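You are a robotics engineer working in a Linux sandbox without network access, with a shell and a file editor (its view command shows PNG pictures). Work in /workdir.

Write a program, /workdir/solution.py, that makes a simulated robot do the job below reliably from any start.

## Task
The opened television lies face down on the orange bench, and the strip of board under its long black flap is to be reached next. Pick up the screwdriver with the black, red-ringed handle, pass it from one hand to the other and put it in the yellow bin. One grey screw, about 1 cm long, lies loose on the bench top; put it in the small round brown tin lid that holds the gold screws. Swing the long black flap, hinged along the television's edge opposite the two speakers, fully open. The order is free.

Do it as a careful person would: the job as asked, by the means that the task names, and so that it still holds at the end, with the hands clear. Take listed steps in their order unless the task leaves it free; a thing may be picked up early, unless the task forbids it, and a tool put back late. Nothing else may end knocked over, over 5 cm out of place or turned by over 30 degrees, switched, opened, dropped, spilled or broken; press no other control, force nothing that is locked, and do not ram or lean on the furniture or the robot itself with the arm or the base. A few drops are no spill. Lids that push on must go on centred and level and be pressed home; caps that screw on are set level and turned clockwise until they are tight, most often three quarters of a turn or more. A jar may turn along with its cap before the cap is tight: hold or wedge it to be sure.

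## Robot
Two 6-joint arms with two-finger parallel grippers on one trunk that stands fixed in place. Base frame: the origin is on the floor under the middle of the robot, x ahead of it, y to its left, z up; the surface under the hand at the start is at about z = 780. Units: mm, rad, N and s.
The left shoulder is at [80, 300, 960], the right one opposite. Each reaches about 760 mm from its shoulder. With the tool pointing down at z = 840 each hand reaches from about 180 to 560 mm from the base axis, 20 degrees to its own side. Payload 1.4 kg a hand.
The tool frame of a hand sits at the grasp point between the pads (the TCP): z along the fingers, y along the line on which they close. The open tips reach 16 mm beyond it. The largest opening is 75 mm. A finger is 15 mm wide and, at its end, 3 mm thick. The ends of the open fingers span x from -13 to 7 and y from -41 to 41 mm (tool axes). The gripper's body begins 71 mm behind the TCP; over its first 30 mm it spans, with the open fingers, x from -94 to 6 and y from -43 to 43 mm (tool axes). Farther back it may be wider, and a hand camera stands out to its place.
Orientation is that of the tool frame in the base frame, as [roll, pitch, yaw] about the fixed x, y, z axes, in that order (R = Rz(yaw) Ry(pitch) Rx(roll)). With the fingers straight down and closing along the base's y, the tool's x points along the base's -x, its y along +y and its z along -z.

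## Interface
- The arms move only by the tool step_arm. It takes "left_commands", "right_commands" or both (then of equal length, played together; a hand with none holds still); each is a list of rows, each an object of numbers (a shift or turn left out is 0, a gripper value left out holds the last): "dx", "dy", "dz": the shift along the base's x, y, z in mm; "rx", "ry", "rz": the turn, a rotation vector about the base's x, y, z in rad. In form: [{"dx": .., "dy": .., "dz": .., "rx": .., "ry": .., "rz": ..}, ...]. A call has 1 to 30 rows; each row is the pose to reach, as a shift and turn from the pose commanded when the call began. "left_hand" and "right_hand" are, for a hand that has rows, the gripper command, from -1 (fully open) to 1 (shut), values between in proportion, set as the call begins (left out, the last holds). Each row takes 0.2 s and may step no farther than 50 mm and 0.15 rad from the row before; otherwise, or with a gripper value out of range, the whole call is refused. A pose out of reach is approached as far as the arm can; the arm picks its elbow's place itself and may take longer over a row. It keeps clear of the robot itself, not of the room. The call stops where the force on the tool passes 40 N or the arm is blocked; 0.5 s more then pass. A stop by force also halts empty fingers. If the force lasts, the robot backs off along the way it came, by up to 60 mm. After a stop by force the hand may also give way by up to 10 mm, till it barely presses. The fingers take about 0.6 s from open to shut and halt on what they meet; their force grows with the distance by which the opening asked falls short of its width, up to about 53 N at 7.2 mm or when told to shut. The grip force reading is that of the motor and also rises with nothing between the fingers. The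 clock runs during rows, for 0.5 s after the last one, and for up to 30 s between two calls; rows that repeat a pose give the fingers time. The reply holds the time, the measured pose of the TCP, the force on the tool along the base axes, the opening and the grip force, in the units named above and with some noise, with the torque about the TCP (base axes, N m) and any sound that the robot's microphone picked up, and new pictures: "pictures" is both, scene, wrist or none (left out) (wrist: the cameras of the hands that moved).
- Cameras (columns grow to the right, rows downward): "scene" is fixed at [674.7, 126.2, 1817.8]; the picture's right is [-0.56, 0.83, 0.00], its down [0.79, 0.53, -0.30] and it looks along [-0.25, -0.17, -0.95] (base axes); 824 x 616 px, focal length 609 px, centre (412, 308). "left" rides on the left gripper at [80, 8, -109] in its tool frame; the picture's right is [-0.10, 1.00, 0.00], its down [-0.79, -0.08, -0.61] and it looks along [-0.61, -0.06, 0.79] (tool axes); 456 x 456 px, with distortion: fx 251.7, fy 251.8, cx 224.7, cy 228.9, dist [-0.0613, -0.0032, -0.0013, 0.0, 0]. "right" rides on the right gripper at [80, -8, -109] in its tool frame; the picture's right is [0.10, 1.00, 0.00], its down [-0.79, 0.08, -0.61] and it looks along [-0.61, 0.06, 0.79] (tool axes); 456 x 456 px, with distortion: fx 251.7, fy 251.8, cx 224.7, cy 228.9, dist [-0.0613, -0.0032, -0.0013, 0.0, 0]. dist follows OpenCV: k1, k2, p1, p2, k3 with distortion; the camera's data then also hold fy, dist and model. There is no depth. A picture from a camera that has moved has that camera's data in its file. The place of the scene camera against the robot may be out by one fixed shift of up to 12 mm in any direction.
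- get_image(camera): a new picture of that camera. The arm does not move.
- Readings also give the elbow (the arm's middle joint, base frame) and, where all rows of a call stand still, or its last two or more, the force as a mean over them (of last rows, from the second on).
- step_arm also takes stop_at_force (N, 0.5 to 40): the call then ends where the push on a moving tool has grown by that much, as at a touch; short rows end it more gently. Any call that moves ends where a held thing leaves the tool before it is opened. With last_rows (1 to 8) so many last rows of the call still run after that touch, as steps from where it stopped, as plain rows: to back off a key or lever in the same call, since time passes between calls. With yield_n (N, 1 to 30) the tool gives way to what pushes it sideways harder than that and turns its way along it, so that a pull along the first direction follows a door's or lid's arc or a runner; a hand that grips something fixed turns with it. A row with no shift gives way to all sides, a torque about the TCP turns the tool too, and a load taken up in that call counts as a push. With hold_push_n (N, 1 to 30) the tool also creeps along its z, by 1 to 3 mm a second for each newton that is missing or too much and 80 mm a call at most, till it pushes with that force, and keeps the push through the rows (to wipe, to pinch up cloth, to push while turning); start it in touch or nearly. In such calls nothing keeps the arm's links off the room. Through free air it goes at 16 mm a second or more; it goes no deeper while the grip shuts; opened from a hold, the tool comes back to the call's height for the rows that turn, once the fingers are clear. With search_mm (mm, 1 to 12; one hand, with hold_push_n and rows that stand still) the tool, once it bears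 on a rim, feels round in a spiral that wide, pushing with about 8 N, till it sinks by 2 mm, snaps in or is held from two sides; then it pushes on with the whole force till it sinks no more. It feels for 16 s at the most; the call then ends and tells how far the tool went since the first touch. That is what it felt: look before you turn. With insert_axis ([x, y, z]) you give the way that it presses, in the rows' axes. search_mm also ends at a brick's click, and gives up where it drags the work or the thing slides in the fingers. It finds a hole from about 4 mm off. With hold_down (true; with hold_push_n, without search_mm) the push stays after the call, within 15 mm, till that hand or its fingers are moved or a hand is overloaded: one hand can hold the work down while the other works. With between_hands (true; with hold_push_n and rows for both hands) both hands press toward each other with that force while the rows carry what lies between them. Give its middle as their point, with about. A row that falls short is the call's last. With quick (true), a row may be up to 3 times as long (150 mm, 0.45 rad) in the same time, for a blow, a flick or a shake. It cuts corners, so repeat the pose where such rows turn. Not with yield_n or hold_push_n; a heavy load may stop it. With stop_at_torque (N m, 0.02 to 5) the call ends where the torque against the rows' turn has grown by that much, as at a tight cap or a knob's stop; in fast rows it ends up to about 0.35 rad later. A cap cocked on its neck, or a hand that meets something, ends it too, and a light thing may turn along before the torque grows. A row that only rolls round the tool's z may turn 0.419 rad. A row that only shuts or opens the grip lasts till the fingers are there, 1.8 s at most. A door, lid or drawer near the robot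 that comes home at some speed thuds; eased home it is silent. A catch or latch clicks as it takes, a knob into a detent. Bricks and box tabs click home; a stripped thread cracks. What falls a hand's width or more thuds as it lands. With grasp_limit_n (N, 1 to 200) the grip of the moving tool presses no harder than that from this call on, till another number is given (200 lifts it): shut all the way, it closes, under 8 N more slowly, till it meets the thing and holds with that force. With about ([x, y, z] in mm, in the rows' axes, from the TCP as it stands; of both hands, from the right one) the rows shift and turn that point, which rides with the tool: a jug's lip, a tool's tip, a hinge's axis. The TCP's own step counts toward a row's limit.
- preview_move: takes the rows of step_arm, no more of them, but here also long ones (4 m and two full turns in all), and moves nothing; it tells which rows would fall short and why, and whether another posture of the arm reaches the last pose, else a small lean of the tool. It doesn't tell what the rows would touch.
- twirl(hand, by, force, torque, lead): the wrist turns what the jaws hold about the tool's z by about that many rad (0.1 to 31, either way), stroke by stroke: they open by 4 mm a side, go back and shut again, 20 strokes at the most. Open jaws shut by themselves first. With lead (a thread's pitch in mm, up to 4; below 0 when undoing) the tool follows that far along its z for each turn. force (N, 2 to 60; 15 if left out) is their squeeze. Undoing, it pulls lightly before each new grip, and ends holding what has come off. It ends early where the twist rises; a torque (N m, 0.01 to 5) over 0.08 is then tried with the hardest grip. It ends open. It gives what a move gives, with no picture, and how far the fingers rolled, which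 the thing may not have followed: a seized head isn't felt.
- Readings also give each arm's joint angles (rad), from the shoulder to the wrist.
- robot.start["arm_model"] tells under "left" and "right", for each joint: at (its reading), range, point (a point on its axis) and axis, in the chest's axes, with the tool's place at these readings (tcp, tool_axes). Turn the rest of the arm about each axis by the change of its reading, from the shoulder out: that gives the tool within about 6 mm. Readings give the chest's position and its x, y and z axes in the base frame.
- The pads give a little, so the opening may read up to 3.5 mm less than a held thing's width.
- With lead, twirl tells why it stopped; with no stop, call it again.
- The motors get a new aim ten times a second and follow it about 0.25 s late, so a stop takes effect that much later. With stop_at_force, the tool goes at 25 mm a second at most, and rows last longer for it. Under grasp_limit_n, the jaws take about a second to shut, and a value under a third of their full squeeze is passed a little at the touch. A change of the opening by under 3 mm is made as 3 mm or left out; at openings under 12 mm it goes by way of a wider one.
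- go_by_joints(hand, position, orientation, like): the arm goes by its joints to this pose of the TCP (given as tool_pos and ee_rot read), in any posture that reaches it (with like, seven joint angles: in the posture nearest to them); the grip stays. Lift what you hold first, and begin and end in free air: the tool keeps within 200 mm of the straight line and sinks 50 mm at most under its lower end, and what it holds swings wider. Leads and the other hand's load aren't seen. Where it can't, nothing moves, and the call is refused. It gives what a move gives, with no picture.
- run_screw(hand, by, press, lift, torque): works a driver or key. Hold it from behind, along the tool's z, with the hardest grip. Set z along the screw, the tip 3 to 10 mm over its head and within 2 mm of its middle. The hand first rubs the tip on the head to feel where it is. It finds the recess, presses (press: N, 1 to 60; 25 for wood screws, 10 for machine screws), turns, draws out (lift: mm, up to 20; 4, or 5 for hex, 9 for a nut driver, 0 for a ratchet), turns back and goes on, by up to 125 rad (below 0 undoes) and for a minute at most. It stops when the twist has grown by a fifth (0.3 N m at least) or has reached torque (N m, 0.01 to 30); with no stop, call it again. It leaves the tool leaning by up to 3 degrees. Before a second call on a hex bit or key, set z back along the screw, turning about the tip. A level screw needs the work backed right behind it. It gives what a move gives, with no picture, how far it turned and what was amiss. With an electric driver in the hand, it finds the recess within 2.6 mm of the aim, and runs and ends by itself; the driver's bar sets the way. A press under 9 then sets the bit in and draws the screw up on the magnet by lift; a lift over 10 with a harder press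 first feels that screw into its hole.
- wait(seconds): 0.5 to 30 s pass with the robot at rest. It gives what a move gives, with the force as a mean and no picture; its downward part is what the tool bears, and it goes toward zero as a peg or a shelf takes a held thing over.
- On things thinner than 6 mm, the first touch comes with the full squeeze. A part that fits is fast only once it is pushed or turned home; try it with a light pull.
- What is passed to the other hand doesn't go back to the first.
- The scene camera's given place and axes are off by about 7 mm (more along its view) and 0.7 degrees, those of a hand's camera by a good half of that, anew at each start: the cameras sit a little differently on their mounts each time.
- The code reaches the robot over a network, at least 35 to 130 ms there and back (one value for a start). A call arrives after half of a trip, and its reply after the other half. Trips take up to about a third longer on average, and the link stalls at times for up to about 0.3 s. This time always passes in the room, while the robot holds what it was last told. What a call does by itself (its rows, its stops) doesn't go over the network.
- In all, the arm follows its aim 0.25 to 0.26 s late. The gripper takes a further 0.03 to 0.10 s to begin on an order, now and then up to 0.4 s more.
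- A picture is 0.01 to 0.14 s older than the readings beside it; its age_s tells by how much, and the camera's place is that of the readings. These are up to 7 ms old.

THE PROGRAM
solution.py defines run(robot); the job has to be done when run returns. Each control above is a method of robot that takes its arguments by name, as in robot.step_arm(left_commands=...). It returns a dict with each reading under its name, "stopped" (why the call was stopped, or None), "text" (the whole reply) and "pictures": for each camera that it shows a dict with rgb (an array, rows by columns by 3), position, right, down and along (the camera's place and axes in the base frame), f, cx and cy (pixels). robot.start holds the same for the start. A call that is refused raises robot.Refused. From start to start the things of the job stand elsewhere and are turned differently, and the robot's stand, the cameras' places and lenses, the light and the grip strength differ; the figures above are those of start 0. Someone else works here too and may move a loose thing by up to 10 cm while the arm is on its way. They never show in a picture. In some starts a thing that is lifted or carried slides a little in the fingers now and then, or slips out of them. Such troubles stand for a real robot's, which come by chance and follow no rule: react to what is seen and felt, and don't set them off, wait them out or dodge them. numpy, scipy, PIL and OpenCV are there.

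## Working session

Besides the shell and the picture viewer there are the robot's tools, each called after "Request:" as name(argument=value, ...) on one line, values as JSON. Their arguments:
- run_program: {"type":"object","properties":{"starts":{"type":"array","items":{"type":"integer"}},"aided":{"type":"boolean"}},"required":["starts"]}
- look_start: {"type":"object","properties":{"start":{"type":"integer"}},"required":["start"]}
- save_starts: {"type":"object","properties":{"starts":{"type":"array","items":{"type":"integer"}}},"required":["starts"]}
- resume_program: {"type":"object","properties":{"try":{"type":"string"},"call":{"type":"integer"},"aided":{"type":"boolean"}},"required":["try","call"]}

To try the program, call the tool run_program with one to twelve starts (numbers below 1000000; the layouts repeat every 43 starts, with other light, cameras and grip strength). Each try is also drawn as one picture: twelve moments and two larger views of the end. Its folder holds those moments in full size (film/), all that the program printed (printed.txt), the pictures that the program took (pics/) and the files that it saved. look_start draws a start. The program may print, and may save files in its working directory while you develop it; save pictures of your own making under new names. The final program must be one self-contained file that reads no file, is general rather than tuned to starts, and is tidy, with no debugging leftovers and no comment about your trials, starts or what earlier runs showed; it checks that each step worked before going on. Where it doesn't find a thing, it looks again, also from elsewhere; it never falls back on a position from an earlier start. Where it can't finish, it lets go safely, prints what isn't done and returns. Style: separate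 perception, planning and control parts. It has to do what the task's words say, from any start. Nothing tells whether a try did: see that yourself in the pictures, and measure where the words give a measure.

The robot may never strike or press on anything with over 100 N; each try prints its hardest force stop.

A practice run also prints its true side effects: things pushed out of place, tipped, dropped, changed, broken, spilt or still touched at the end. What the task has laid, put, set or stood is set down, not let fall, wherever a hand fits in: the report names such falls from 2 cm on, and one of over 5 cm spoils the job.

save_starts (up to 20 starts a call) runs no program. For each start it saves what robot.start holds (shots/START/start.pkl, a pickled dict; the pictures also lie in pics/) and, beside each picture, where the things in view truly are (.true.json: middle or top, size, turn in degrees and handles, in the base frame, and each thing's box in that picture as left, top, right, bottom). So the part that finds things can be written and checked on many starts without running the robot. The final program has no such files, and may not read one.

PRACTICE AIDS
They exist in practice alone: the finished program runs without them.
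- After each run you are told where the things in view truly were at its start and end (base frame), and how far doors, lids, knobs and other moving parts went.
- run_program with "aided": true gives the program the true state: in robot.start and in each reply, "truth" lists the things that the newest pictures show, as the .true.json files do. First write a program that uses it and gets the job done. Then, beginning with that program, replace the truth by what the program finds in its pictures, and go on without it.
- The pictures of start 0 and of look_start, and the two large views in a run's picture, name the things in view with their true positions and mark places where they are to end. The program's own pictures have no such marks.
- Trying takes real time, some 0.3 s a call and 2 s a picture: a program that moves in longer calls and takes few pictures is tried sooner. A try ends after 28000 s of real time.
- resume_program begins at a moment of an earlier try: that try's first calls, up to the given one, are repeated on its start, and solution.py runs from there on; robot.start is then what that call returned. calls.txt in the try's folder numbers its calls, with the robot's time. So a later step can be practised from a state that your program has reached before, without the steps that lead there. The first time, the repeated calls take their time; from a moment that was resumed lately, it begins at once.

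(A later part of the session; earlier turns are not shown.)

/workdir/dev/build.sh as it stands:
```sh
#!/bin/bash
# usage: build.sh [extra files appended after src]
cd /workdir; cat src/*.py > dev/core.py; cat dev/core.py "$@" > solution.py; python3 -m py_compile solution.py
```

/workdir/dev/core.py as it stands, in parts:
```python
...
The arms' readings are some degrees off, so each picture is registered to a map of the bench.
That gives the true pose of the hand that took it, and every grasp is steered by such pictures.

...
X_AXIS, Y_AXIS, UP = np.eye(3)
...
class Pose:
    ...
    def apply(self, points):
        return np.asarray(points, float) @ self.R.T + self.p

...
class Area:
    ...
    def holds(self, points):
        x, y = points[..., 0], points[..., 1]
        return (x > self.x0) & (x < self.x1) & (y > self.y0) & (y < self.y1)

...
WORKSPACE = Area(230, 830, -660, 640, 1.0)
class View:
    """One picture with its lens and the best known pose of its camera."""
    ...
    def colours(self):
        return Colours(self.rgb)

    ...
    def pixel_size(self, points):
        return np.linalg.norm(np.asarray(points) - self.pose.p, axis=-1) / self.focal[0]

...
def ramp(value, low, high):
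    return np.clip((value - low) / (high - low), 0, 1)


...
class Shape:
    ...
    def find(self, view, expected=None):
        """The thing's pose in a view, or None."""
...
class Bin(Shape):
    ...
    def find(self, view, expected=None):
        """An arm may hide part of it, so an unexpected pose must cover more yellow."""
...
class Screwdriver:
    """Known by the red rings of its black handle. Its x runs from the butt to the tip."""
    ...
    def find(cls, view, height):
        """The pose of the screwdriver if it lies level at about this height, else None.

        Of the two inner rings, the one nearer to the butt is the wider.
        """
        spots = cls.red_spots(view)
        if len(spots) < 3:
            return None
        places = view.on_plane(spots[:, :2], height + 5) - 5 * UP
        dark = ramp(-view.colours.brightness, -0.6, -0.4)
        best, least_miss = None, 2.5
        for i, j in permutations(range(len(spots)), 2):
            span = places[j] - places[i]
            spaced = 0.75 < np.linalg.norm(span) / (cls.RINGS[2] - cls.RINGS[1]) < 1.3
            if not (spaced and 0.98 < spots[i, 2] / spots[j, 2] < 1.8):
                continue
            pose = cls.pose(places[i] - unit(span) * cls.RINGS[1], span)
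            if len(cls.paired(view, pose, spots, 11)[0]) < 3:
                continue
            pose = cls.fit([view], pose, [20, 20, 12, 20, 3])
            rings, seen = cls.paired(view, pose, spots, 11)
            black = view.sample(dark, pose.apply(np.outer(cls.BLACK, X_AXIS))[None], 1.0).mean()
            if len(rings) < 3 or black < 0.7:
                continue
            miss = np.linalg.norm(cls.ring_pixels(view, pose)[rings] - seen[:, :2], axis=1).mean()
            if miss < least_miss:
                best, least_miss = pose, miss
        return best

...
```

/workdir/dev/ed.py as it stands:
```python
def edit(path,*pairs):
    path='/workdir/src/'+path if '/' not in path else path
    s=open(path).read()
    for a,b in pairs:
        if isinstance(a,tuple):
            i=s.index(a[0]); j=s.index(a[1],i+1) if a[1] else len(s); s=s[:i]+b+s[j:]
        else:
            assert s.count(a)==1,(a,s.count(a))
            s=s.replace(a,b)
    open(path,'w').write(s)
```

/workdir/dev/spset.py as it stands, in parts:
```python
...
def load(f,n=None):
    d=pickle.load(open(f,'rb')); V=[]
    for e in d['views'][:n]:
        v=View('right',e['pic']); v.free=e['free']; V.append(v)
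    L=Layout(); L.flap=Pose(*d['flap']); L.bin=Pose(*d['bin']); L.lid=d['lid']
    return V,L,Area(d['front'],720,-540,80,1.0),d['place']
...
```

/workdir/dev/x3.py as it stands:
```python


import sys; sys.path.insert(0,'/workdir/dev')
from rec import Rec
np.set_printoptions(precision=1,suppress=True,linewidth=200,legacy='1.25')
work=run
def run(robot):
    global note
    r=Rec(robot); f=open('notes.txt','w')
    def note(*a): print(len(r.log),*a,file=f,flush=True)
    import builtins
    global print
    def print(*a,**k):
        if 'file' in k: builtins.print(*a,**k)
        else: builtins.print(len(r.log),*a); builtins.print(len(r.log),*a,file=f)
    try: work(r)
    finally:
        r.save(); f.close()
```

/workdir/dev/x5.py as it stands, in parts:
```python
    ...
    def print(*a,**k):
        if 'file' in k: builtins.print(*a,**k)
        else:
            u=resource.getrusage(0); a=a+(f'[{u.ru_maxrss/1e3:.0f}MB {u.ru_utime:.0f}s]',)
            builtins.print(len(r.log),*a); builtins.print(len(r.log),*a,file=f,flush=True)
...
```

```bash
cd /workdir && cat src/f_job.py
```

```text
# =================================================================================================
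# The job
# =================================================================================================

def note(*words):
    print(*words)


class Step:
    """A part of the job. Each attempt goes on from whatever state the last one left."""

    UNDONE: str
    ATTEMPTS = 8
    MOVED = 12.0                # a thing found this far from its known place has been moved

    def __init__(self, rig, layout):
        self.rig, self.layout = rig, layout
        self.left, self.right = rig.arms
        self.failures = 0

    def attempt(self):
        raise NotImplementedError

    def run(self):
        """Whether the step got done. The hands end empty either way."""
        while self.failures < self.ATTEMPTS:
            if succeeds(self.attempt):
                return True
            self.failures += 1
            succeeds(self.recover)
        for arm in self.rig.arms:
            if arm.holding:
                succeeds(self.let_go, arm)
        return False

    def recover(self):
        for arm in self.rig.arms:
            if not arm.holding:
                if arm.shut:
                    arm.grip(15)
                if arm.pose.tip[2] < SAFE_Z - 6:
                    self.back_off(arm, 30)
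                self.rise(arm)

    def resting_pose(self, arm):
        """A tool pose in which the load lies on a free spot."""
        return arm.pose

    def let_go(self, arm):
        """Sets the load down on a free spot, or failing that on whatever is beneath it."""
        succeeds(lambda: self.travel(arm, self.resting_pose(arm).shifted(15 * UP), LADEN_Z))
        arm.touch_down(arm.pose.tip[2] - BENCH_Z + 10)
        arm.grip(arm.opening + 12)
        self.rise(arm)

    def back_off(self, arm, distance):
        arm.move(arm.pose.shifted(-distance * arm.pose.R[:, 2]), 50, learn=False)

    def rise(self, arm, height=SAFE_Z):
        if arm.pose.tip[2] < height - 6:
            arm.move(arm.pose.at_height(height), 90)

    def travel(self, arm, goal, height=SAFE_Z):
        self.rise(arm, height)
        arm.move(goal.at_height(max(height, goal.tip[2])))
        if goal.tip[2] < height - 1:
            arm.move(goal, 90)

    def hover(self, arm, point, turn=0.0, height=SAFE_Z):
        """Takes a picture with the fingers above `point`."""
        height = max(height, LADEN_Z) if arm.load else height
        self.travel(arm, hover_pose(arm, np.array([*point[:2], height]), turn * DEG), height)
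        return arm.look()

    def park(self, arm):
        side = 1 if arm is self.left else -1
        pose = Pose(np.array([260.0, side * 470, 990]), hand_axes(side * 40 * DEG))
        if np.linalg.norm(arm.pose.p - pose.p) > 30:
            self.travel(arm, pose)

    def bench_row(self, depth):
        """Points to hover over, along the bare part of the bench, `depth` mm behind its front."""
        return [(self.rig.map.front + depth, y) for y in (-40, -140, -240, -340)]

    def fresh_angle(self):
        """A turn of the hand that differs from attempt to attempt, to see things from elsewhere."""
        return (0, 35, -35)[self.failures % 3]

    def looks(self, arm, points):
        """Views one after the other: the scene camera's, then the hand's from above the points."""
        yield self.rig.look()
        for point in points:
            yield self.hover(arm, point, self.fresh_angle())

    def update_flap(self, scene):
        known = self.layout.flap
        self.layout.flap = Flap.aligned(scene, Flap().find(scene, known) or known)

    def update_bin(self, view):
        pose = Bin().find(view, self.layout.bin)
        if pose is not None:
            self.layout.bin = pose
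        return pose is not None

    def update_lid(self, view):
        place = Lid.find(view)
        if place is not None:
            self.layout.lid = place
        return place is not None

    def seek(self, update, name):
        """Looks over the bench till `update` has found its thing."""
        points = self.bench_row(100) + self.bench_row(230)[::-1]
        if not any(map(update, self.looks(self.right, points))):
            raise Trouble(f"the {name} is nowhere to be seen")

    def check_bin_stays(self):
        before = self.layout.bin
        self.update_bin(self.rig.look())
        if np.linalg.norm(self.layout.bin.p - before.p) > self.MOVED:
            raise Trouble("the bin has been moved")


class Survey(Step):
    """Ties both hands' cameras to the map and finds the large things."""

    UNDONE = "the bench could not be surveyed, so nothing is done"
    ATTEMPTS = 3
    SPOTS = {"left": [(450, 250, 0), (450, 120, 45), (560, 200, -15), (470, 50, 60)],
             "right": [(490, -40, -10), (420, -20, 15), (520, -120, 25), (430, -100, -35)]}

    def attempt(self):
        for arm in self.rig.arms:
            self.park(arm)
        self.rig.look()
        for arm in self.rig.arms:
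            if arm.side not in self.rig.map.calibrated:
                for x, y, turn in self.SPOTS[arm.side]:
                    self.hover(arm, (x, y), turn, SAFE_Z + 20)
                self.rig.map.calibrate(arm.side)
                self.park(arm)
        scene = self.rig.look()
        self.layout.flap = Flap.aligned(scene, Flap().find(scene) or self.seek_flap(scene))
        if not self.update_bin(scene):
            self.seek(self.update_bin, "bin")
        self.update_lid(scene)
        note('layout', self.layout.flap.p, self.layout.bin.p, self.layout.lid, self.left.error / DEG, self.right.error / DEG)

    def seek_flap(self, scene):
        views = [self.hover(self.left, (610, y), self.fresh_angle(), SAFE_Z + 90)
                 for y in (170, 370)]
        self.park(self.left)
        views.append(scene)
        sighting = Flap().fit(views, Flap().all_guesses(views))
        if sighting.clarity < Flap.LEAST_CLARITY / 2:
            raise Trouble("the flap is nowhere to be seen")
        return sighting.pose


class ScrewStep(Step):
    """The right hand pinches the screw from above and sets it down in the middle of the lid."""

    UNDONE = "the grey screw is not in the tin lid"
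    ATTEMPTS = 10
    OPENING, RELEASE = 20, 13
    OVER_GOLD = 8               # this far over the lid's floor the fingers clear its screws
    CARRY_Z = BENCH_Z + 28

    def __init__(self, rig, layout):
        super().__init__(rig, layout)
        self.arm = self.right
        self.tried = []                 # the places of the specks that the hand went for
        self.taken_at = None            # the tool pose in which it was last picked up

    def attempt(self):
        if self.layout.lid is None:
            self.seek(self.update_lid, "lid")
        if not self.arm.holding:
            if self.taken_at and self.is_in_lid():
                return
            self.pick(self.search())
        self.put()
        if not self.is_in_lid():
            raise Trouble("the screw is not seen in the lid")

    def search(self):
        """The likeliest speck on the bench. Doubtful ones get a closer look from two sides."""
        rows = [self.bench_row(50), self.bench_row(160)[::-1], self.bench_row(260)]
        views = [self.hover(self.arm, point, self.fresh_angle())
                 for row in rows[:2 + self.failures % 2] for point in row]
        scene = self.rig.look()
        self.update_flap(self.rig.map.overview)
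        self.update_bin(scene)
        self.update_lid(scene)
        best, visited = self.likeliest(views), []
        while best.merit < Speck.SURE and len(visited) < 4 and not self.count_near(best, visited):
            visited.append(best.place)
            views += [self.hover(self.arm, best.place + aside * Y_AXIS, turn)
                      for aside, turn in ((-35, -30), (35, 30))]
            best = self.likeliest(views)
        if best.merit < Speck.LIKELY / (1 + self.failures / 3):
            raise Trouble("the screw is nowhere to be seen")
        return best

    def likeliest(self, views):
        specks = Screw.specks(views, Area(self.rig.map.front, 720, -540, 80, 1.0),
                              [self.layout.bin.apply(Bin.corners)], self.layout.on_open_bench)
        note('specks', *[f"{s.place.round()} s{s.strength:.3f} v{s.views} r{s.relief:.2f} {s.merit:.3f};" for s in sorted(specks, key=lambda s: -s.merit)[:3]])
        if not specks:
            raise Trouble("the screw is nowhere to be seen")
        return max(specks, key=lambda s: s.merit * 0.6 ** self.count_near(s, self.tried))

    @staticmethod
    def count_near(speck, places):
        return sum(np.linalg.norm((speck.place - place)[:2]) < 6 for place in places)

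    def plan_grasp(self, place):
        blocks, cloth = self.layout.blocks(), nearest_cloth(self.rig.map.overview, place)
        if cloth is not None:
            blocks.append(Block.behind(cloth, place, BENCH_Z + 6))
        options = pinch_options(self.arm, place - UP, self.OPENING, 4)
        return best_pose(self.arm, options, Body(self.OPENING), blocks, self.layout.bin_walls())

    def pick(self, speck):
        arm, place = self.arm, np.array([*speck.place[:2], BENCH_Z + Screw.HEAD_HEIGHT])
        self.tried.append(place)
        grasp = self.plan_grasp(place)
        note('grasp', grasp.tip, grasp.R[:, 2], grasp.yaw / DEG, nearest_cloth(self.rig.map.overview, place))
        arm.grip(self.OPENING)
        self.travel(arm, grasp.at_height(SAFE_Z))
        self.check_bin_stays()
        arm.move(grasp.shifted(50 * UP), 90)
        for height, reach in ((22, 8), (10, 5)):
            seen, strength = Screw.spot(arm.look(), place, reach)
            note('aim', arm.pose.tip, seen, round(strength, 3))
            if strength < 0.3 * speck.strength:
                raise Trouble("the screw is not where it was seen")
            grasp, place = grasp.shifted(seen - place), seen
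            arm.move(grasp.shifted(height * UP), 60)
        if not arm.touch_down(20, grasp.tip):
            raise Trouble("the fingers did not find the bench")
        note('in tool', arm.pose.local(place), 'lowest', arm.pose.tip[2] + Body(self.OPENING).lowest(arm.pose.R))
        if self.failures:               # it may lie on its side by now, lower than it stood
            arm.grip(self.RELEASE)
            arm.nudge(-3 * UP)
        arm.grip(0)
        note('opening', arm.opening)
        if not (arm.holding and arm.opening < Screw.LENGTH):
            arm.grip(self.OPENING)
            raise Trouble("the fingers shut beside the screw")
        self.taken_at = arm.pose
        arm.move(arm.pose.shifted(22 * UP), 40, learn=False)

    def put(self):
        arm, layout = self.arm, self.layout
        self.update_bin(self.rig.look())
        body = Body(self.RELEASE)
        options = pinch_options(arm, layout.lid + (self.OVER_GOLD + 2) * UP, self.RELEASE, 2)
        release = best_pose(arm, options, body, layout.blocks(with_lid=False), layout.bin_walls())
        height = travel_height(body, arm.pose, release, layout.blocks(), self.CARRY_Z)
        note('release', release.tip, release.R[:, 2], release.yaw / DEG, height)
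        self.travel(arm, release.at_height(height), height)
        self.check_bin_stays()
        for rise in (16, 7):
            if not arm.holding:
                raise Trouble("the screw has slipped out")
            expected, layout.lid = layout.lid, None
            found = self.update_lid(arm.look())
            if not found or np.linalg.norm(layout.lid - expected) > 2 * self.MOVED:
                raise Trouble("the lid is not where it was seen")
            note('lid', layout.lid, Lid.last, arm.opening)
            release = release.shifted(layout.lid - expected)
            arm.move(release.shifted(rise * UP), 50)
        arm.creep(release.tip, -UP, arm.TOUCH_STEP)
        note('at', arm.pose.tip - release.tip)
        if not arm.holding or np.linalg.norm(arm.pose.tip - release.tip) > 7:
            raise Trouble("the screw did not get down into the lid")
        arm.grip(self.RELEASE)
        arm.move(arm.pose.shifted(40 * UP), 50)

    def is_in_lid(self):
        for turn in (None, 30, -30):
            if turn is None and np.linalg.norm(self.arm.pose.tip - self.layout.lid) < 70:
                view = self.arm.look()
            else:
                view = self.hover(self.arm, self.layout.lid, turn or 0)
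            if self.update_lid(view):
                strength = Lid.greyness(view, self.layout.lid)
                note('grey in lid', round(strength, 3))
                if strength > Lid.LEAST_GREYNESS:
                    return True
        return False

    def resting_pose(self, arm):
        return self.taken_at


class ScrewdriverStep(Step):
    """The left hand picks it up by one end of its handle, and the right hand takes the other."""

    UNDONE = "the screwdriver is not in the yellow bin"
    OPENING, TAKING, RELEASE = 34, 42, 28
    BUTT, WAIST, NECK = 16, 44, 70      # places to hold it, from its butt
    LYING = [10, 10, 3, 10, 3]          # how far its pose may be off (see Screwdriver.fit)
    HELD = [8, 1.5, 5, 1.5, 15]
    OFFERED = [4, 4, 4, 3, 3]

    def __init__(self, rig, layout):
        super().__init__(rig, layout)
        self.held = None                # its pose in the frame of the tool that holds it
        self.passed = False

    def attempt(self):
        if not (self.left.holding or self.right.holding):
            arm = self.right if self.passed else self.left
            pose = self.locate(arm)
            if self.passed and self.is_in_bin(pose):
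                return
            self.pick(arm, pose)
        if self.left.holding and self.held.R[0, 0] < 0:
            self.let_go(self.left)
            raise Trouble("the screwdriver had to be turned round")
        if self.left.holding:
            self.hand_over()
        self.park(self.left)
        self.put()
        pose = self.spot(self.right.look())
        if pose is None or not self.is_in_bin(pose):
            raise Trouble("the screwdriver is not seen in the bin")

    def is_in_bin(self, pose):
        note('lies', self.layout.bin.local(pose.apply([[0, 0, 0], [Screwdriver.LENGTH, 0, 0]])).ravel())
        return self.layout.in_bin(pose.apply([[5, 0, 0], [Screwdriver.HANDLE, 0, 0]])).all()

    def spot(self, view):
        """Its pose, if this view shows it lying on the television or on the bench."""
        for floor in (Layout.TELEVISION_TOP, BENCH_Z):
            pose = Screwdriver.find(view, floor + Screwdriver.RADIUS)
            if pose is not None:
                middle = pose.apply(self.WAIST * X_AXIS)
                ray = middle - view.pose.p
                rise = self.layout.floor_at(middle) + Screwdriver.RADIUS - middle[2]
                return pose.shifted(ray * rise / ray[2])
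        return None

    def locate(self, arm):
        """Its pose as the hand's camera sees it."""
        for other in self.rig.arms:
            self.park(other)
        scene = self.rig.look()
        self.update_flap(scene)
        self.update_bin(scene)
        self.update_lid(scene)
        rough = self.spot(scene)
        points = [rough.apply(self.WAIST * X_AXIS) + 20 * X_AXIS] if rough else []
        points += [self.layout.flap.apply([across, -220, 0]) for across in (-220, -110)]
        if arm is self.right:
            points += [self.layout.bin.p] + self.bench_row(100) + self.bench_row(230)[::-1]
        for point in points:
            pose = self.spot(self.hover(arm, point, self.fresh_angle()))
            if pose is not None:
                return pose
        raise Trouble("the screwdriver is nowhere to be seen")

    def hold(self, arm, held):
        self.held = held
        arm.load = [held.apply(piece) for piece in Screwdriver.PIECES]

    def clasp(self, arm, pose):
        """Shuts the fingers on the handle, which comes to lie midway between them."""
        held = arm.pose.inverse() @ pose
        arm.grip(0)
        note('  clasp', held.p, arm.opening)
        least = Screwdriver.THINNEST - min(self.failures, 3)
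        if not least < arm.opening < 2.5 * Screwdriver.RADIUS:
            arm.grip(self.TAKING)
            raise Trouble("the fingers missed the screwdriver's handle")
        self.hold(arm, Screwdriver.pose(held.p * [1, 0, 1], held.R[:, 0] * [1, 0, 1]))

    def inspect(self, arm):
        """Looks how it sits in the fingers."""
        seen = Screwdriver.track(arm.look(register=False).from_tool(), self.held, self.HELD)
        note('  inspect', arm.opening, self.held.p, seen and (seen.p, seen.R[:, 0] * 57.3, Screwdriver.last))
        if not arm.holding:
            raise Trouble("the screwdriver has slipped out")
        self.hold(arm, seen or self.held)

    def pick(self, arm, pose):
        stations = {1: self.NECK, -1: self.WAIST} if self.passed else {1: self.BUTT, -1: self.NECK}
        grasp = best_pose(arm, handle_options(arm, pose, stations), Body(self.OPENING),
                          self.layout.blocks())
        note('sd', pose.p, pose.yaw / DEG, 'grasp', grasp.tip, grasp.R[:, 2], grasp.yaw / DEG)
        arm.grip(self.OPENING)
        self.travel(arm, grasp.at_height(SAFE_Z))
        views = []
        for rise in (35, 10):
            views.append(arm.look())
            seen = Screwdriver.track(views[-1], pose, self.LYING)
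            if seen is None or np.linalg.norm((seen.p - pose.p)[:2]) > self.MOVED:
                raise Trouble("the screwdriver is not where it was seen")
            seen = Screwdriver.fit(views, seen, self.LYING)
            note('  seen', seen.p, seen.yaw / DEG, seen.R[2, 0] / DEG)
            grasp, pose = seen @ pose.inverse() @ grasp, seen
            arm.move(grasp.shifted(rise * UP), 60)
        arm.creep(grasp.tip, -UP, 3)
        note('  at', arm.pose.tip - grasp.tip)
        if arm.pose.tip[2] > grasp.tip[2] + 4:
            raise Trouble("the fingers did not get down beside the screwdriver")
        self.clasp(arm, pose)
        arm.move(arm.pose.shifted(30 * UP), 50)
        self.inspect(arm)

    def hand_over(self):
        giver, taker = self.left, self.right
        if not taker.holding:
            plan = Handover.plan(giver, taker, self.layout, self.held, self.NECK)
            height = travel_height(Body(giver.opening, giver.load), giver.pose, plan.giver,
                                   self.layout.blocks(), plan.giver.tip[2])
            note('handover', plan.giver.tip, plan.giver.R[:, 2], plan.taker_axes[:, 2], height)
            self.travel(giver, plan.giver, height)
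            self.inspect(giver)
            try:
                self.take(self.NECK, plan.taker_axes)
            except Trouble:
                self.back_off(taker, 60)
                self.park(taker)
                raise
        self.passed = True
        giver.grip(self.OPENING)
        self.back_off(giver, 60)

    def take(self, station, axes):
        giver, taker = self.left, self.right
        offered = giver.pose @ self.held
        depth = 10 + 3 * min(self.failures, 2)
        taker.grip(self.TAKING)
        self.travel(taker, handle_grasp(offered, station, axes, -55))
        for beyond in (-18, depth, depth):
            pose = Screwdriver.track(taker.look(register=False), offered, self.OFFERED)
            note('  offered', offered.p, pose and (pose.p - offered.p, pose.R[:, 0] * 57.3, Screwdriver.last))
            if pose is None or not giver.holding:
                raise Trouble("the right hand does not see the screwdriver in the left")
            taker.settle(handle_grasp(pose, station, axes, beyond), 2.5)
        self.clasp(taker, pose)

    def plan_release(self):
        arm, layout = self.right, self.layout
        body = Body(self.RELEASE, arm.load)
        options = bin_options(arm, layout.bin, self.held, body)
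        release = best_pose(arm, options, body, layout.blocks())
        note('release', release.tip, release.R[:, 2], release.yaw / DEG, body.clearance(release, layout.blocks()))
        return release, max(BENCH_Z + Bin.HEIGHT + 20 - body.lowest(release.R), arm.pose.tip[2])

    def get_over_bin(self):
        """Follows the bin till the hand's camera sees it where it is expected."""
        arm, layout = self.right, self.layout
        self.update_bin(self.rig.look())
        for _ in range(3):
            release, height = self.plan_release()
            self.travel(arm, release.at_height(height), max(height, LADEN_Z))
            self.inspect(arm)
            expected, views = layout.bin, [arm.look(), self.rig.look()]
            sighting = Bin().fit(views, [expected] + Bin().all_guesses(views))
            note('bin', expected.p, expected.yaw / DEG, sighting.pose.p, sighting.pose.yaw / DEG, sighting.clarity, sighting.seen)
            if sighting.clarity < Bin.LEAST_CLARITY:
                self.seek(self.update_bin, "bin")
                continue
            layout.bin = sighting.pose
            if np.linalg.norm(layout.bin.p - expected.p) < self.MOVED:
                return
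        raise Trouble("the bin is not where it was seen")

    def put(self):
        arm = self.right
        self.inspect(arm)
        self.get_over_bin()
        release, height = self.plan_release()
        arm.move(release.at_height(height), 60)
        arm.move(release.shifted(12 * UP), 60)
        arm.touch_down(24)
        note('set down', arm.pose.tip - release.tip, (arm.pose @ self.held).p)
        if not arm.holding or arm.pose.tip[2] > release.tip[2] + 15:
            raise Trouble("the screwdriver did not get down into the bin")
        arm.grip(self.RELEASE)
        self.rise(arm)

    def resting_pose(self, arm):
        body = Body(self.OPENING, arm.load)
        options = resting_options(arm, self.layout.free_spots(), self.held, body)
        return best_pose(arm, options, body, self.layout.blocks())


class FlapStep(Step):
    """The left hand, tilted, slips its lower fingertip under the flap and sweeps it round."""

    UNDONE = "the flap is not fully open"
    ATTEMPTS = 4
    OPENING = 24
    STATION = 50                        # along the hinge, clear of the ribbon cable
    RADIUS = 22
    BACK = Layout.TELEVISION_TOP - Flap.HINGE_Z
    ENTRIES = (7.5, 6.0, 9.0, 7.5)      # heights over the television's back, one for each attempt

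    def __init__(self, rig, layout):
        super().__init__(rig, layout)
        self.arm = self.left
        self.level = 0.0                # how much higher the television is than it was seen
        self.touched = False

    def attempt(self):
        if not self.touched:
            self.locate()
        self.feel_level()
        try:
            self.slip_under()
            self.sweep()
        finally:
            self.back_off(self.arm, 30)
            self.rise(self.arm)
        flap = self.layout.flap
        if not Flap.is_open(self.hover(self.arm, flap.apply([15, 0, 0])), flap):
            raise Trouble("the flap is not seen open")

    def locate(self):
        for arm in self.rig.arms:
            self.park(arm)
        scene = self.rig.look()
        self.update_flap(scene)
        rough = self.layout.flap
        views = [self.hover(self.arm, rough.apply([-30, along, 0])) for along in (-90, 110)]
        sighting = Flap().fit(views + [scene], [rough])
        note('flap', self.layout.flap.p, rough.p, '->', sighting.pose.p, sighting.pose.yaw / DEG, sighting.clarity, sighting.seen)
        self.layout.flap = Flap.aligned(scene, sighting.pose)

    def hook(self, across, height):
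        """The tool pose with the lower fingertip at this place beside the hinge."""
        flap = self.layout.flap
        axes = hand_axes(flap.yaw - 90 * DEG, 0, 45 * DEG)
        fingertip = flap.apply([across, self.STATION, height + self.level])
        return Pose.of_tip(fingertip + axes[:, 1] * (self.OPENING / 2 + 1.2), axes)

    def fingertip(self):
        """Where the lower fingertip is, in the flap's axes, from its place on the hinge."""
        return (self.arm.pose.tip - self.hook(0, 0).tip) @ self.layout.flap.R

    def feel_level(self):
        arm = self.arm
        arm.grip(self.OPENING)
        self.travel(arm, self.hook(-58, self.BACK + 30))
        arm.look()
        arm.move(self.hook(-58, self.BACK + 12), 40)
        if not arm.touch_down(22):
            raise Trouble("the finger did not find the television's back")
        arm.look()
        excess = self.fingertip()[2] - 1 - self.BACK
        note('level', excess, self.fingertip())
        if abs(excess) > 6:
            raise Trouble("the finger stopped short of the television's back")
        self.level += excess

    def slip_under(self):
        arm, outward = self.arm, self.layout.flap.R[:, 0]
        height = self.BACK + self.ENTRIES[self.failures]
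        arm.move(self.hook(-54, height), 40)
        arm.creep(self.hook(-40, height).tip, outward, 4)
        arm.look()
        note('in', self.fingertip())
        if not arm.creep(self.hook(-self.RADIUS, height).tip, outward, 3):
            raise Trouble("the finger did not get under the flap")

    def sweep(self):
        """Goes round the hinge, then straight down till the flap's stop holds the finger back."""
        self.touched, angle, stalls = True, -np.inf, 0
        for _ in range(40):
            x, _, z = now = self.fingertip()
            before, angle = angle, np.pi / 2 + np.arctan2(x, z)
            stalls = stalls + 1 if angle - before < 2 * DEG else 0
            if angle > Flap.OPEN - 11 * DEG and stalls >= (2 if angle > Flap.OPEN else 4):
                note('arc', angle / DEG, np.hypot(x, z))
                return
            if angle > Flap.OPEN + 33 * DEG or stalls > 7:
                break
            ahead = Flap.across(angle + 13 * DEG, self.RADIUS + 3 * ramp(angle / DEG, 50, 110))
            if angle < 120 * DEG:
                self.arm.nudge(self.layout.flap.R @ (ahead - now))
            else:
                stalls += not succeeds(self.arm.nudge, -3 * UP)
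        note('arc', angle / DEG, np.hypot(x, z))
        raise Trouble("the finger did not meet the flap's stop")


def run(robot):
    rig, layout = Rig(robot), Layout()
    survey = Survey(rig, layout)
    undone = [survey]
    if survey.run():
        steps = [kind(rig, layout) for kind in (ScrewStep, ScrewdriverStep, FlapStep)]
        undone = [step for step in steps if not step.run()]
    for arm in rig.arms:
        succeeds(survey.park, arm)
    for step in undone:
        print(f"Not done: {step.UNDONE}.")
    if not undone:
        print("Done.")
```

```bash
cd /workdir && python3 - <<'E'
import pickle,numpy as np
R=pickle.load(open('/tmp/sdc.pkl','rb'))
print(len(R))
np.set_printoptions(precision=2,suppress=True,linewidth=200)
rows=sorted(R,key=lambda r:np.median(r[9]))
for r in rows[:30]: print(r[0],r[1],r[2],r[3],r[4].round(),r[5],round(r[6],2),round(r[7],2),round(r[8],2),r[9],round(float(r[10]),2))
E
```

```text
243
028_start96 165 right 808.5 [ 301. -399.  815.] 3 2.15 2.15 0.82 [0.94 0.16 0.19] 1.0
028_start96 165 right 808.5 [ 305. -382.  810.] 4 1.16 1.09 0.78 [0.86 0.18 0.22 0.17] 0.95
028_start96 165 right 808.5 [ 305. -385.  807.] 4 1.37 1.31 0.74 [0.41 0.18 0.22 0.17] 0.95
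028_start96 165 right 789.5 [ 285. -354.  783.] 3 1.28 1.29 0.75 [0.2  0.19 1.34] 1.0
028_start96 165 right 789.5 [ 294. -392.  801.] 4 1.34 1.37 0.78 [0.93 0.19 0.23 0.18] 1.02
028_start96 165 right 789.5 [ 293. -396.  798.] 4 1.39 1.44 0.75 [0.44 0.19 0.24 0.18] 1.03
028_start96 165 right 789.5 [ 289. -394.  798.] 4 1.69 1.76 0.76 [0.95 0.19 0.24 0.19] 1.04
028_start96 165 right 808.5 [ 261. -408.  801.] 3 1.24 1.39 0.73 [0.21 0.24 0.3 ] 1.12
028_start96 165 right 789.5 [ 239. -426.  786.] 3 1.06 1.33 0.73 [0.23 0.26 0.34] 1.25
028_start96 165 right 789.5 [ 299. -354.  773.] 3 0.51 0.57 0.73 [1.35 0.28 0.29] 1.11
028_start96 165 right 808.5 [ 251. -436.  814.] 3 1.03 1.52 0.97 [0.33 0.4  0.27] 1.48
028_start96 165 right 789.5 [ 279. -404.  790.] 3 0.42 0.58 0.71 [0.26 0.37 0.84] 1.38
028_start96 165 right 808.5 [ 197. -485.  815.] 3 1.49 2.58 1.0 [0.41 0.43 0.41] 1.73
028_start96 165 right 808.5 [ 318. -346.  804.] 3 1.69 1.48 0.77 [0.27 0.43 0.48] 0.87
028_start96 165 right 789.5 [ 311. -351.  798.] 3 1.73 1.6 0.77 [0.29 0.45 0.5 ] 0.92
028_start96 165 right 789.5 [ 295. -356.  777.] 3 1.8 1.83 0.71 [0.85 0.47 0.3 ] 1.02
028_start96 165 right 789.5 [ 283. -367.  771.] 3 1.58 1.83 0.82 [0.48 0.57 0.34] 1.16
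028_start96 165 right 808.5 [ 324. -345.  812.] 3 0.28 0.25 0.8 [0.45 0.49 0.49] 0.9
028_start96 165 right 789.5 [ 308. -355.  797.] 3 1.48 1.43 0.74 [1.18 0.47 0.53] 0.96
024_start53 82 scene 808.5 [454.  97. 806.] 4 0.49 1.12 0.96 [0.32 0.81 0.9  0.44] 2.28
024_start53 82 scene 789.5 [454. 101. 789.] 4 0.41 0.94 0.96 [0.33 0.83 0.91 0.44] 2.32
027_start111 78 left 808.5 [886. 234. 805.] 3 0.76 1.78 0.77 [0.72 0.64 1.44] 2.33
027_start111 78 left 789.5 [918. 239. 793.] 3 0.19 0.47 0.8 [0.76 0.68 1.52] 2.46
027_start111 78 left 789.5 [918. 239. 793.] 3 0.19 0.47 0.8 [0.76 0.68 1.52] 2.46
028_start96 72 scene 808.5 [457. 107. 806.] 4 0.34 0.77 0.89 [0.71 0.85 0.95 0.58] 2.25
028_start105 79 scene 808.5 [454.  77. 807.] 4 0.24 0.49 0.96 [0.72 0.85 0.9  0.7 ] 2.09
025_start91 77 scene 808.5 [418. -40. 808.] 4 0.17 0.29 0.94 [0.76 0.82 0.9  0.7 ] 1.69
028_start96 72 scene 789.5 [457. 113. 789.] 4 0.21 0.47 0.89 [0.72 0.86 0.97 0.59] 2.29
028_start105 79 scene 789.5 [455.  84. 790.] 4 0.16 0.35 0.96 [0.73 0.86 0.92 0.71] 2.12
028_start103 83 scene 808.5 [464.  98. 806.] 4 0.29 0.53 0.75 [0.8  0.8  0.86 0.33] 1.81
```

```bash
cd /workdir && python3 - <<'E'
import sys; sys.path.insert(0,'dev')
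from ed import edit
edit('c_things.py',
("""        dark = ramp(-view.colours.brightness, -0.6, -0.4)
        best, least_miss = None, 2.5
        for i, j in permutations(range(len(spots)), 2):
""","""        wide = np.flatnonzero(spots[:, 2] * view.pixel_size(places) > 1.3 * cls.RING_RADII[2])
        dark = ramp(-view.colours.brightness, -0.6, -0.4)
        best, least_miss = None, 2.5
        for i, j in permutations(wide, 2):
"""))
E
dev/build.sh dev/x3.py; cat > dev/d41.py <<'E'
"Screwdriver.find now against the candidates found before the width filter"
import sys,pickle,collections; sys.path.insert(0,'/workdir/dev')
import numpy as np
from core import *
R=pickle.load(open('/tmp/sdc.pkl','rb'))
G=collections.defaultdict(set)
for r in R: G[r[0]].add((r[1],r[2],r[3]))
lost=0;kept=0
for d,cs in sorted(G.items()):
    s,log=pickle.load(open(f'/workdir/runs/{d}/log.pkl','rb'))
    for c,cam,h in sorted(cs):
        n,k,o=log[c-1]; v=View(cam,o['pictures'][cam])
        p=Screwdriver.find(v,h)
        if p is None: lost+=1; print('lost',d,c,cam,h)
        else:
            kept+=1
            m=p.apply(44*X_AXIS)
            if not WORKSPACE.holds(m) or m[0]<330: print('odd',d,c,cam,h,m.round())
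print(kept,lost)
E
python3 dev/d41.py; grep -n "WORKSPACE" src/*.py
```

```text
odd 027_start111 78 left 789.5 [918. 239. 793.]
219 0
src/b_camera.py:34:WORKSPACE = Area(230, 830, -660, 640, 1.0)
src/b_camera.py:252:        area = WORKSPACE
src/c_things.py:107:        sizes = boxes[1:, cv2.CC_STAT_AREA] * view.pixel_size(places) ** 2 * WORKSPACE.holds(places)
```

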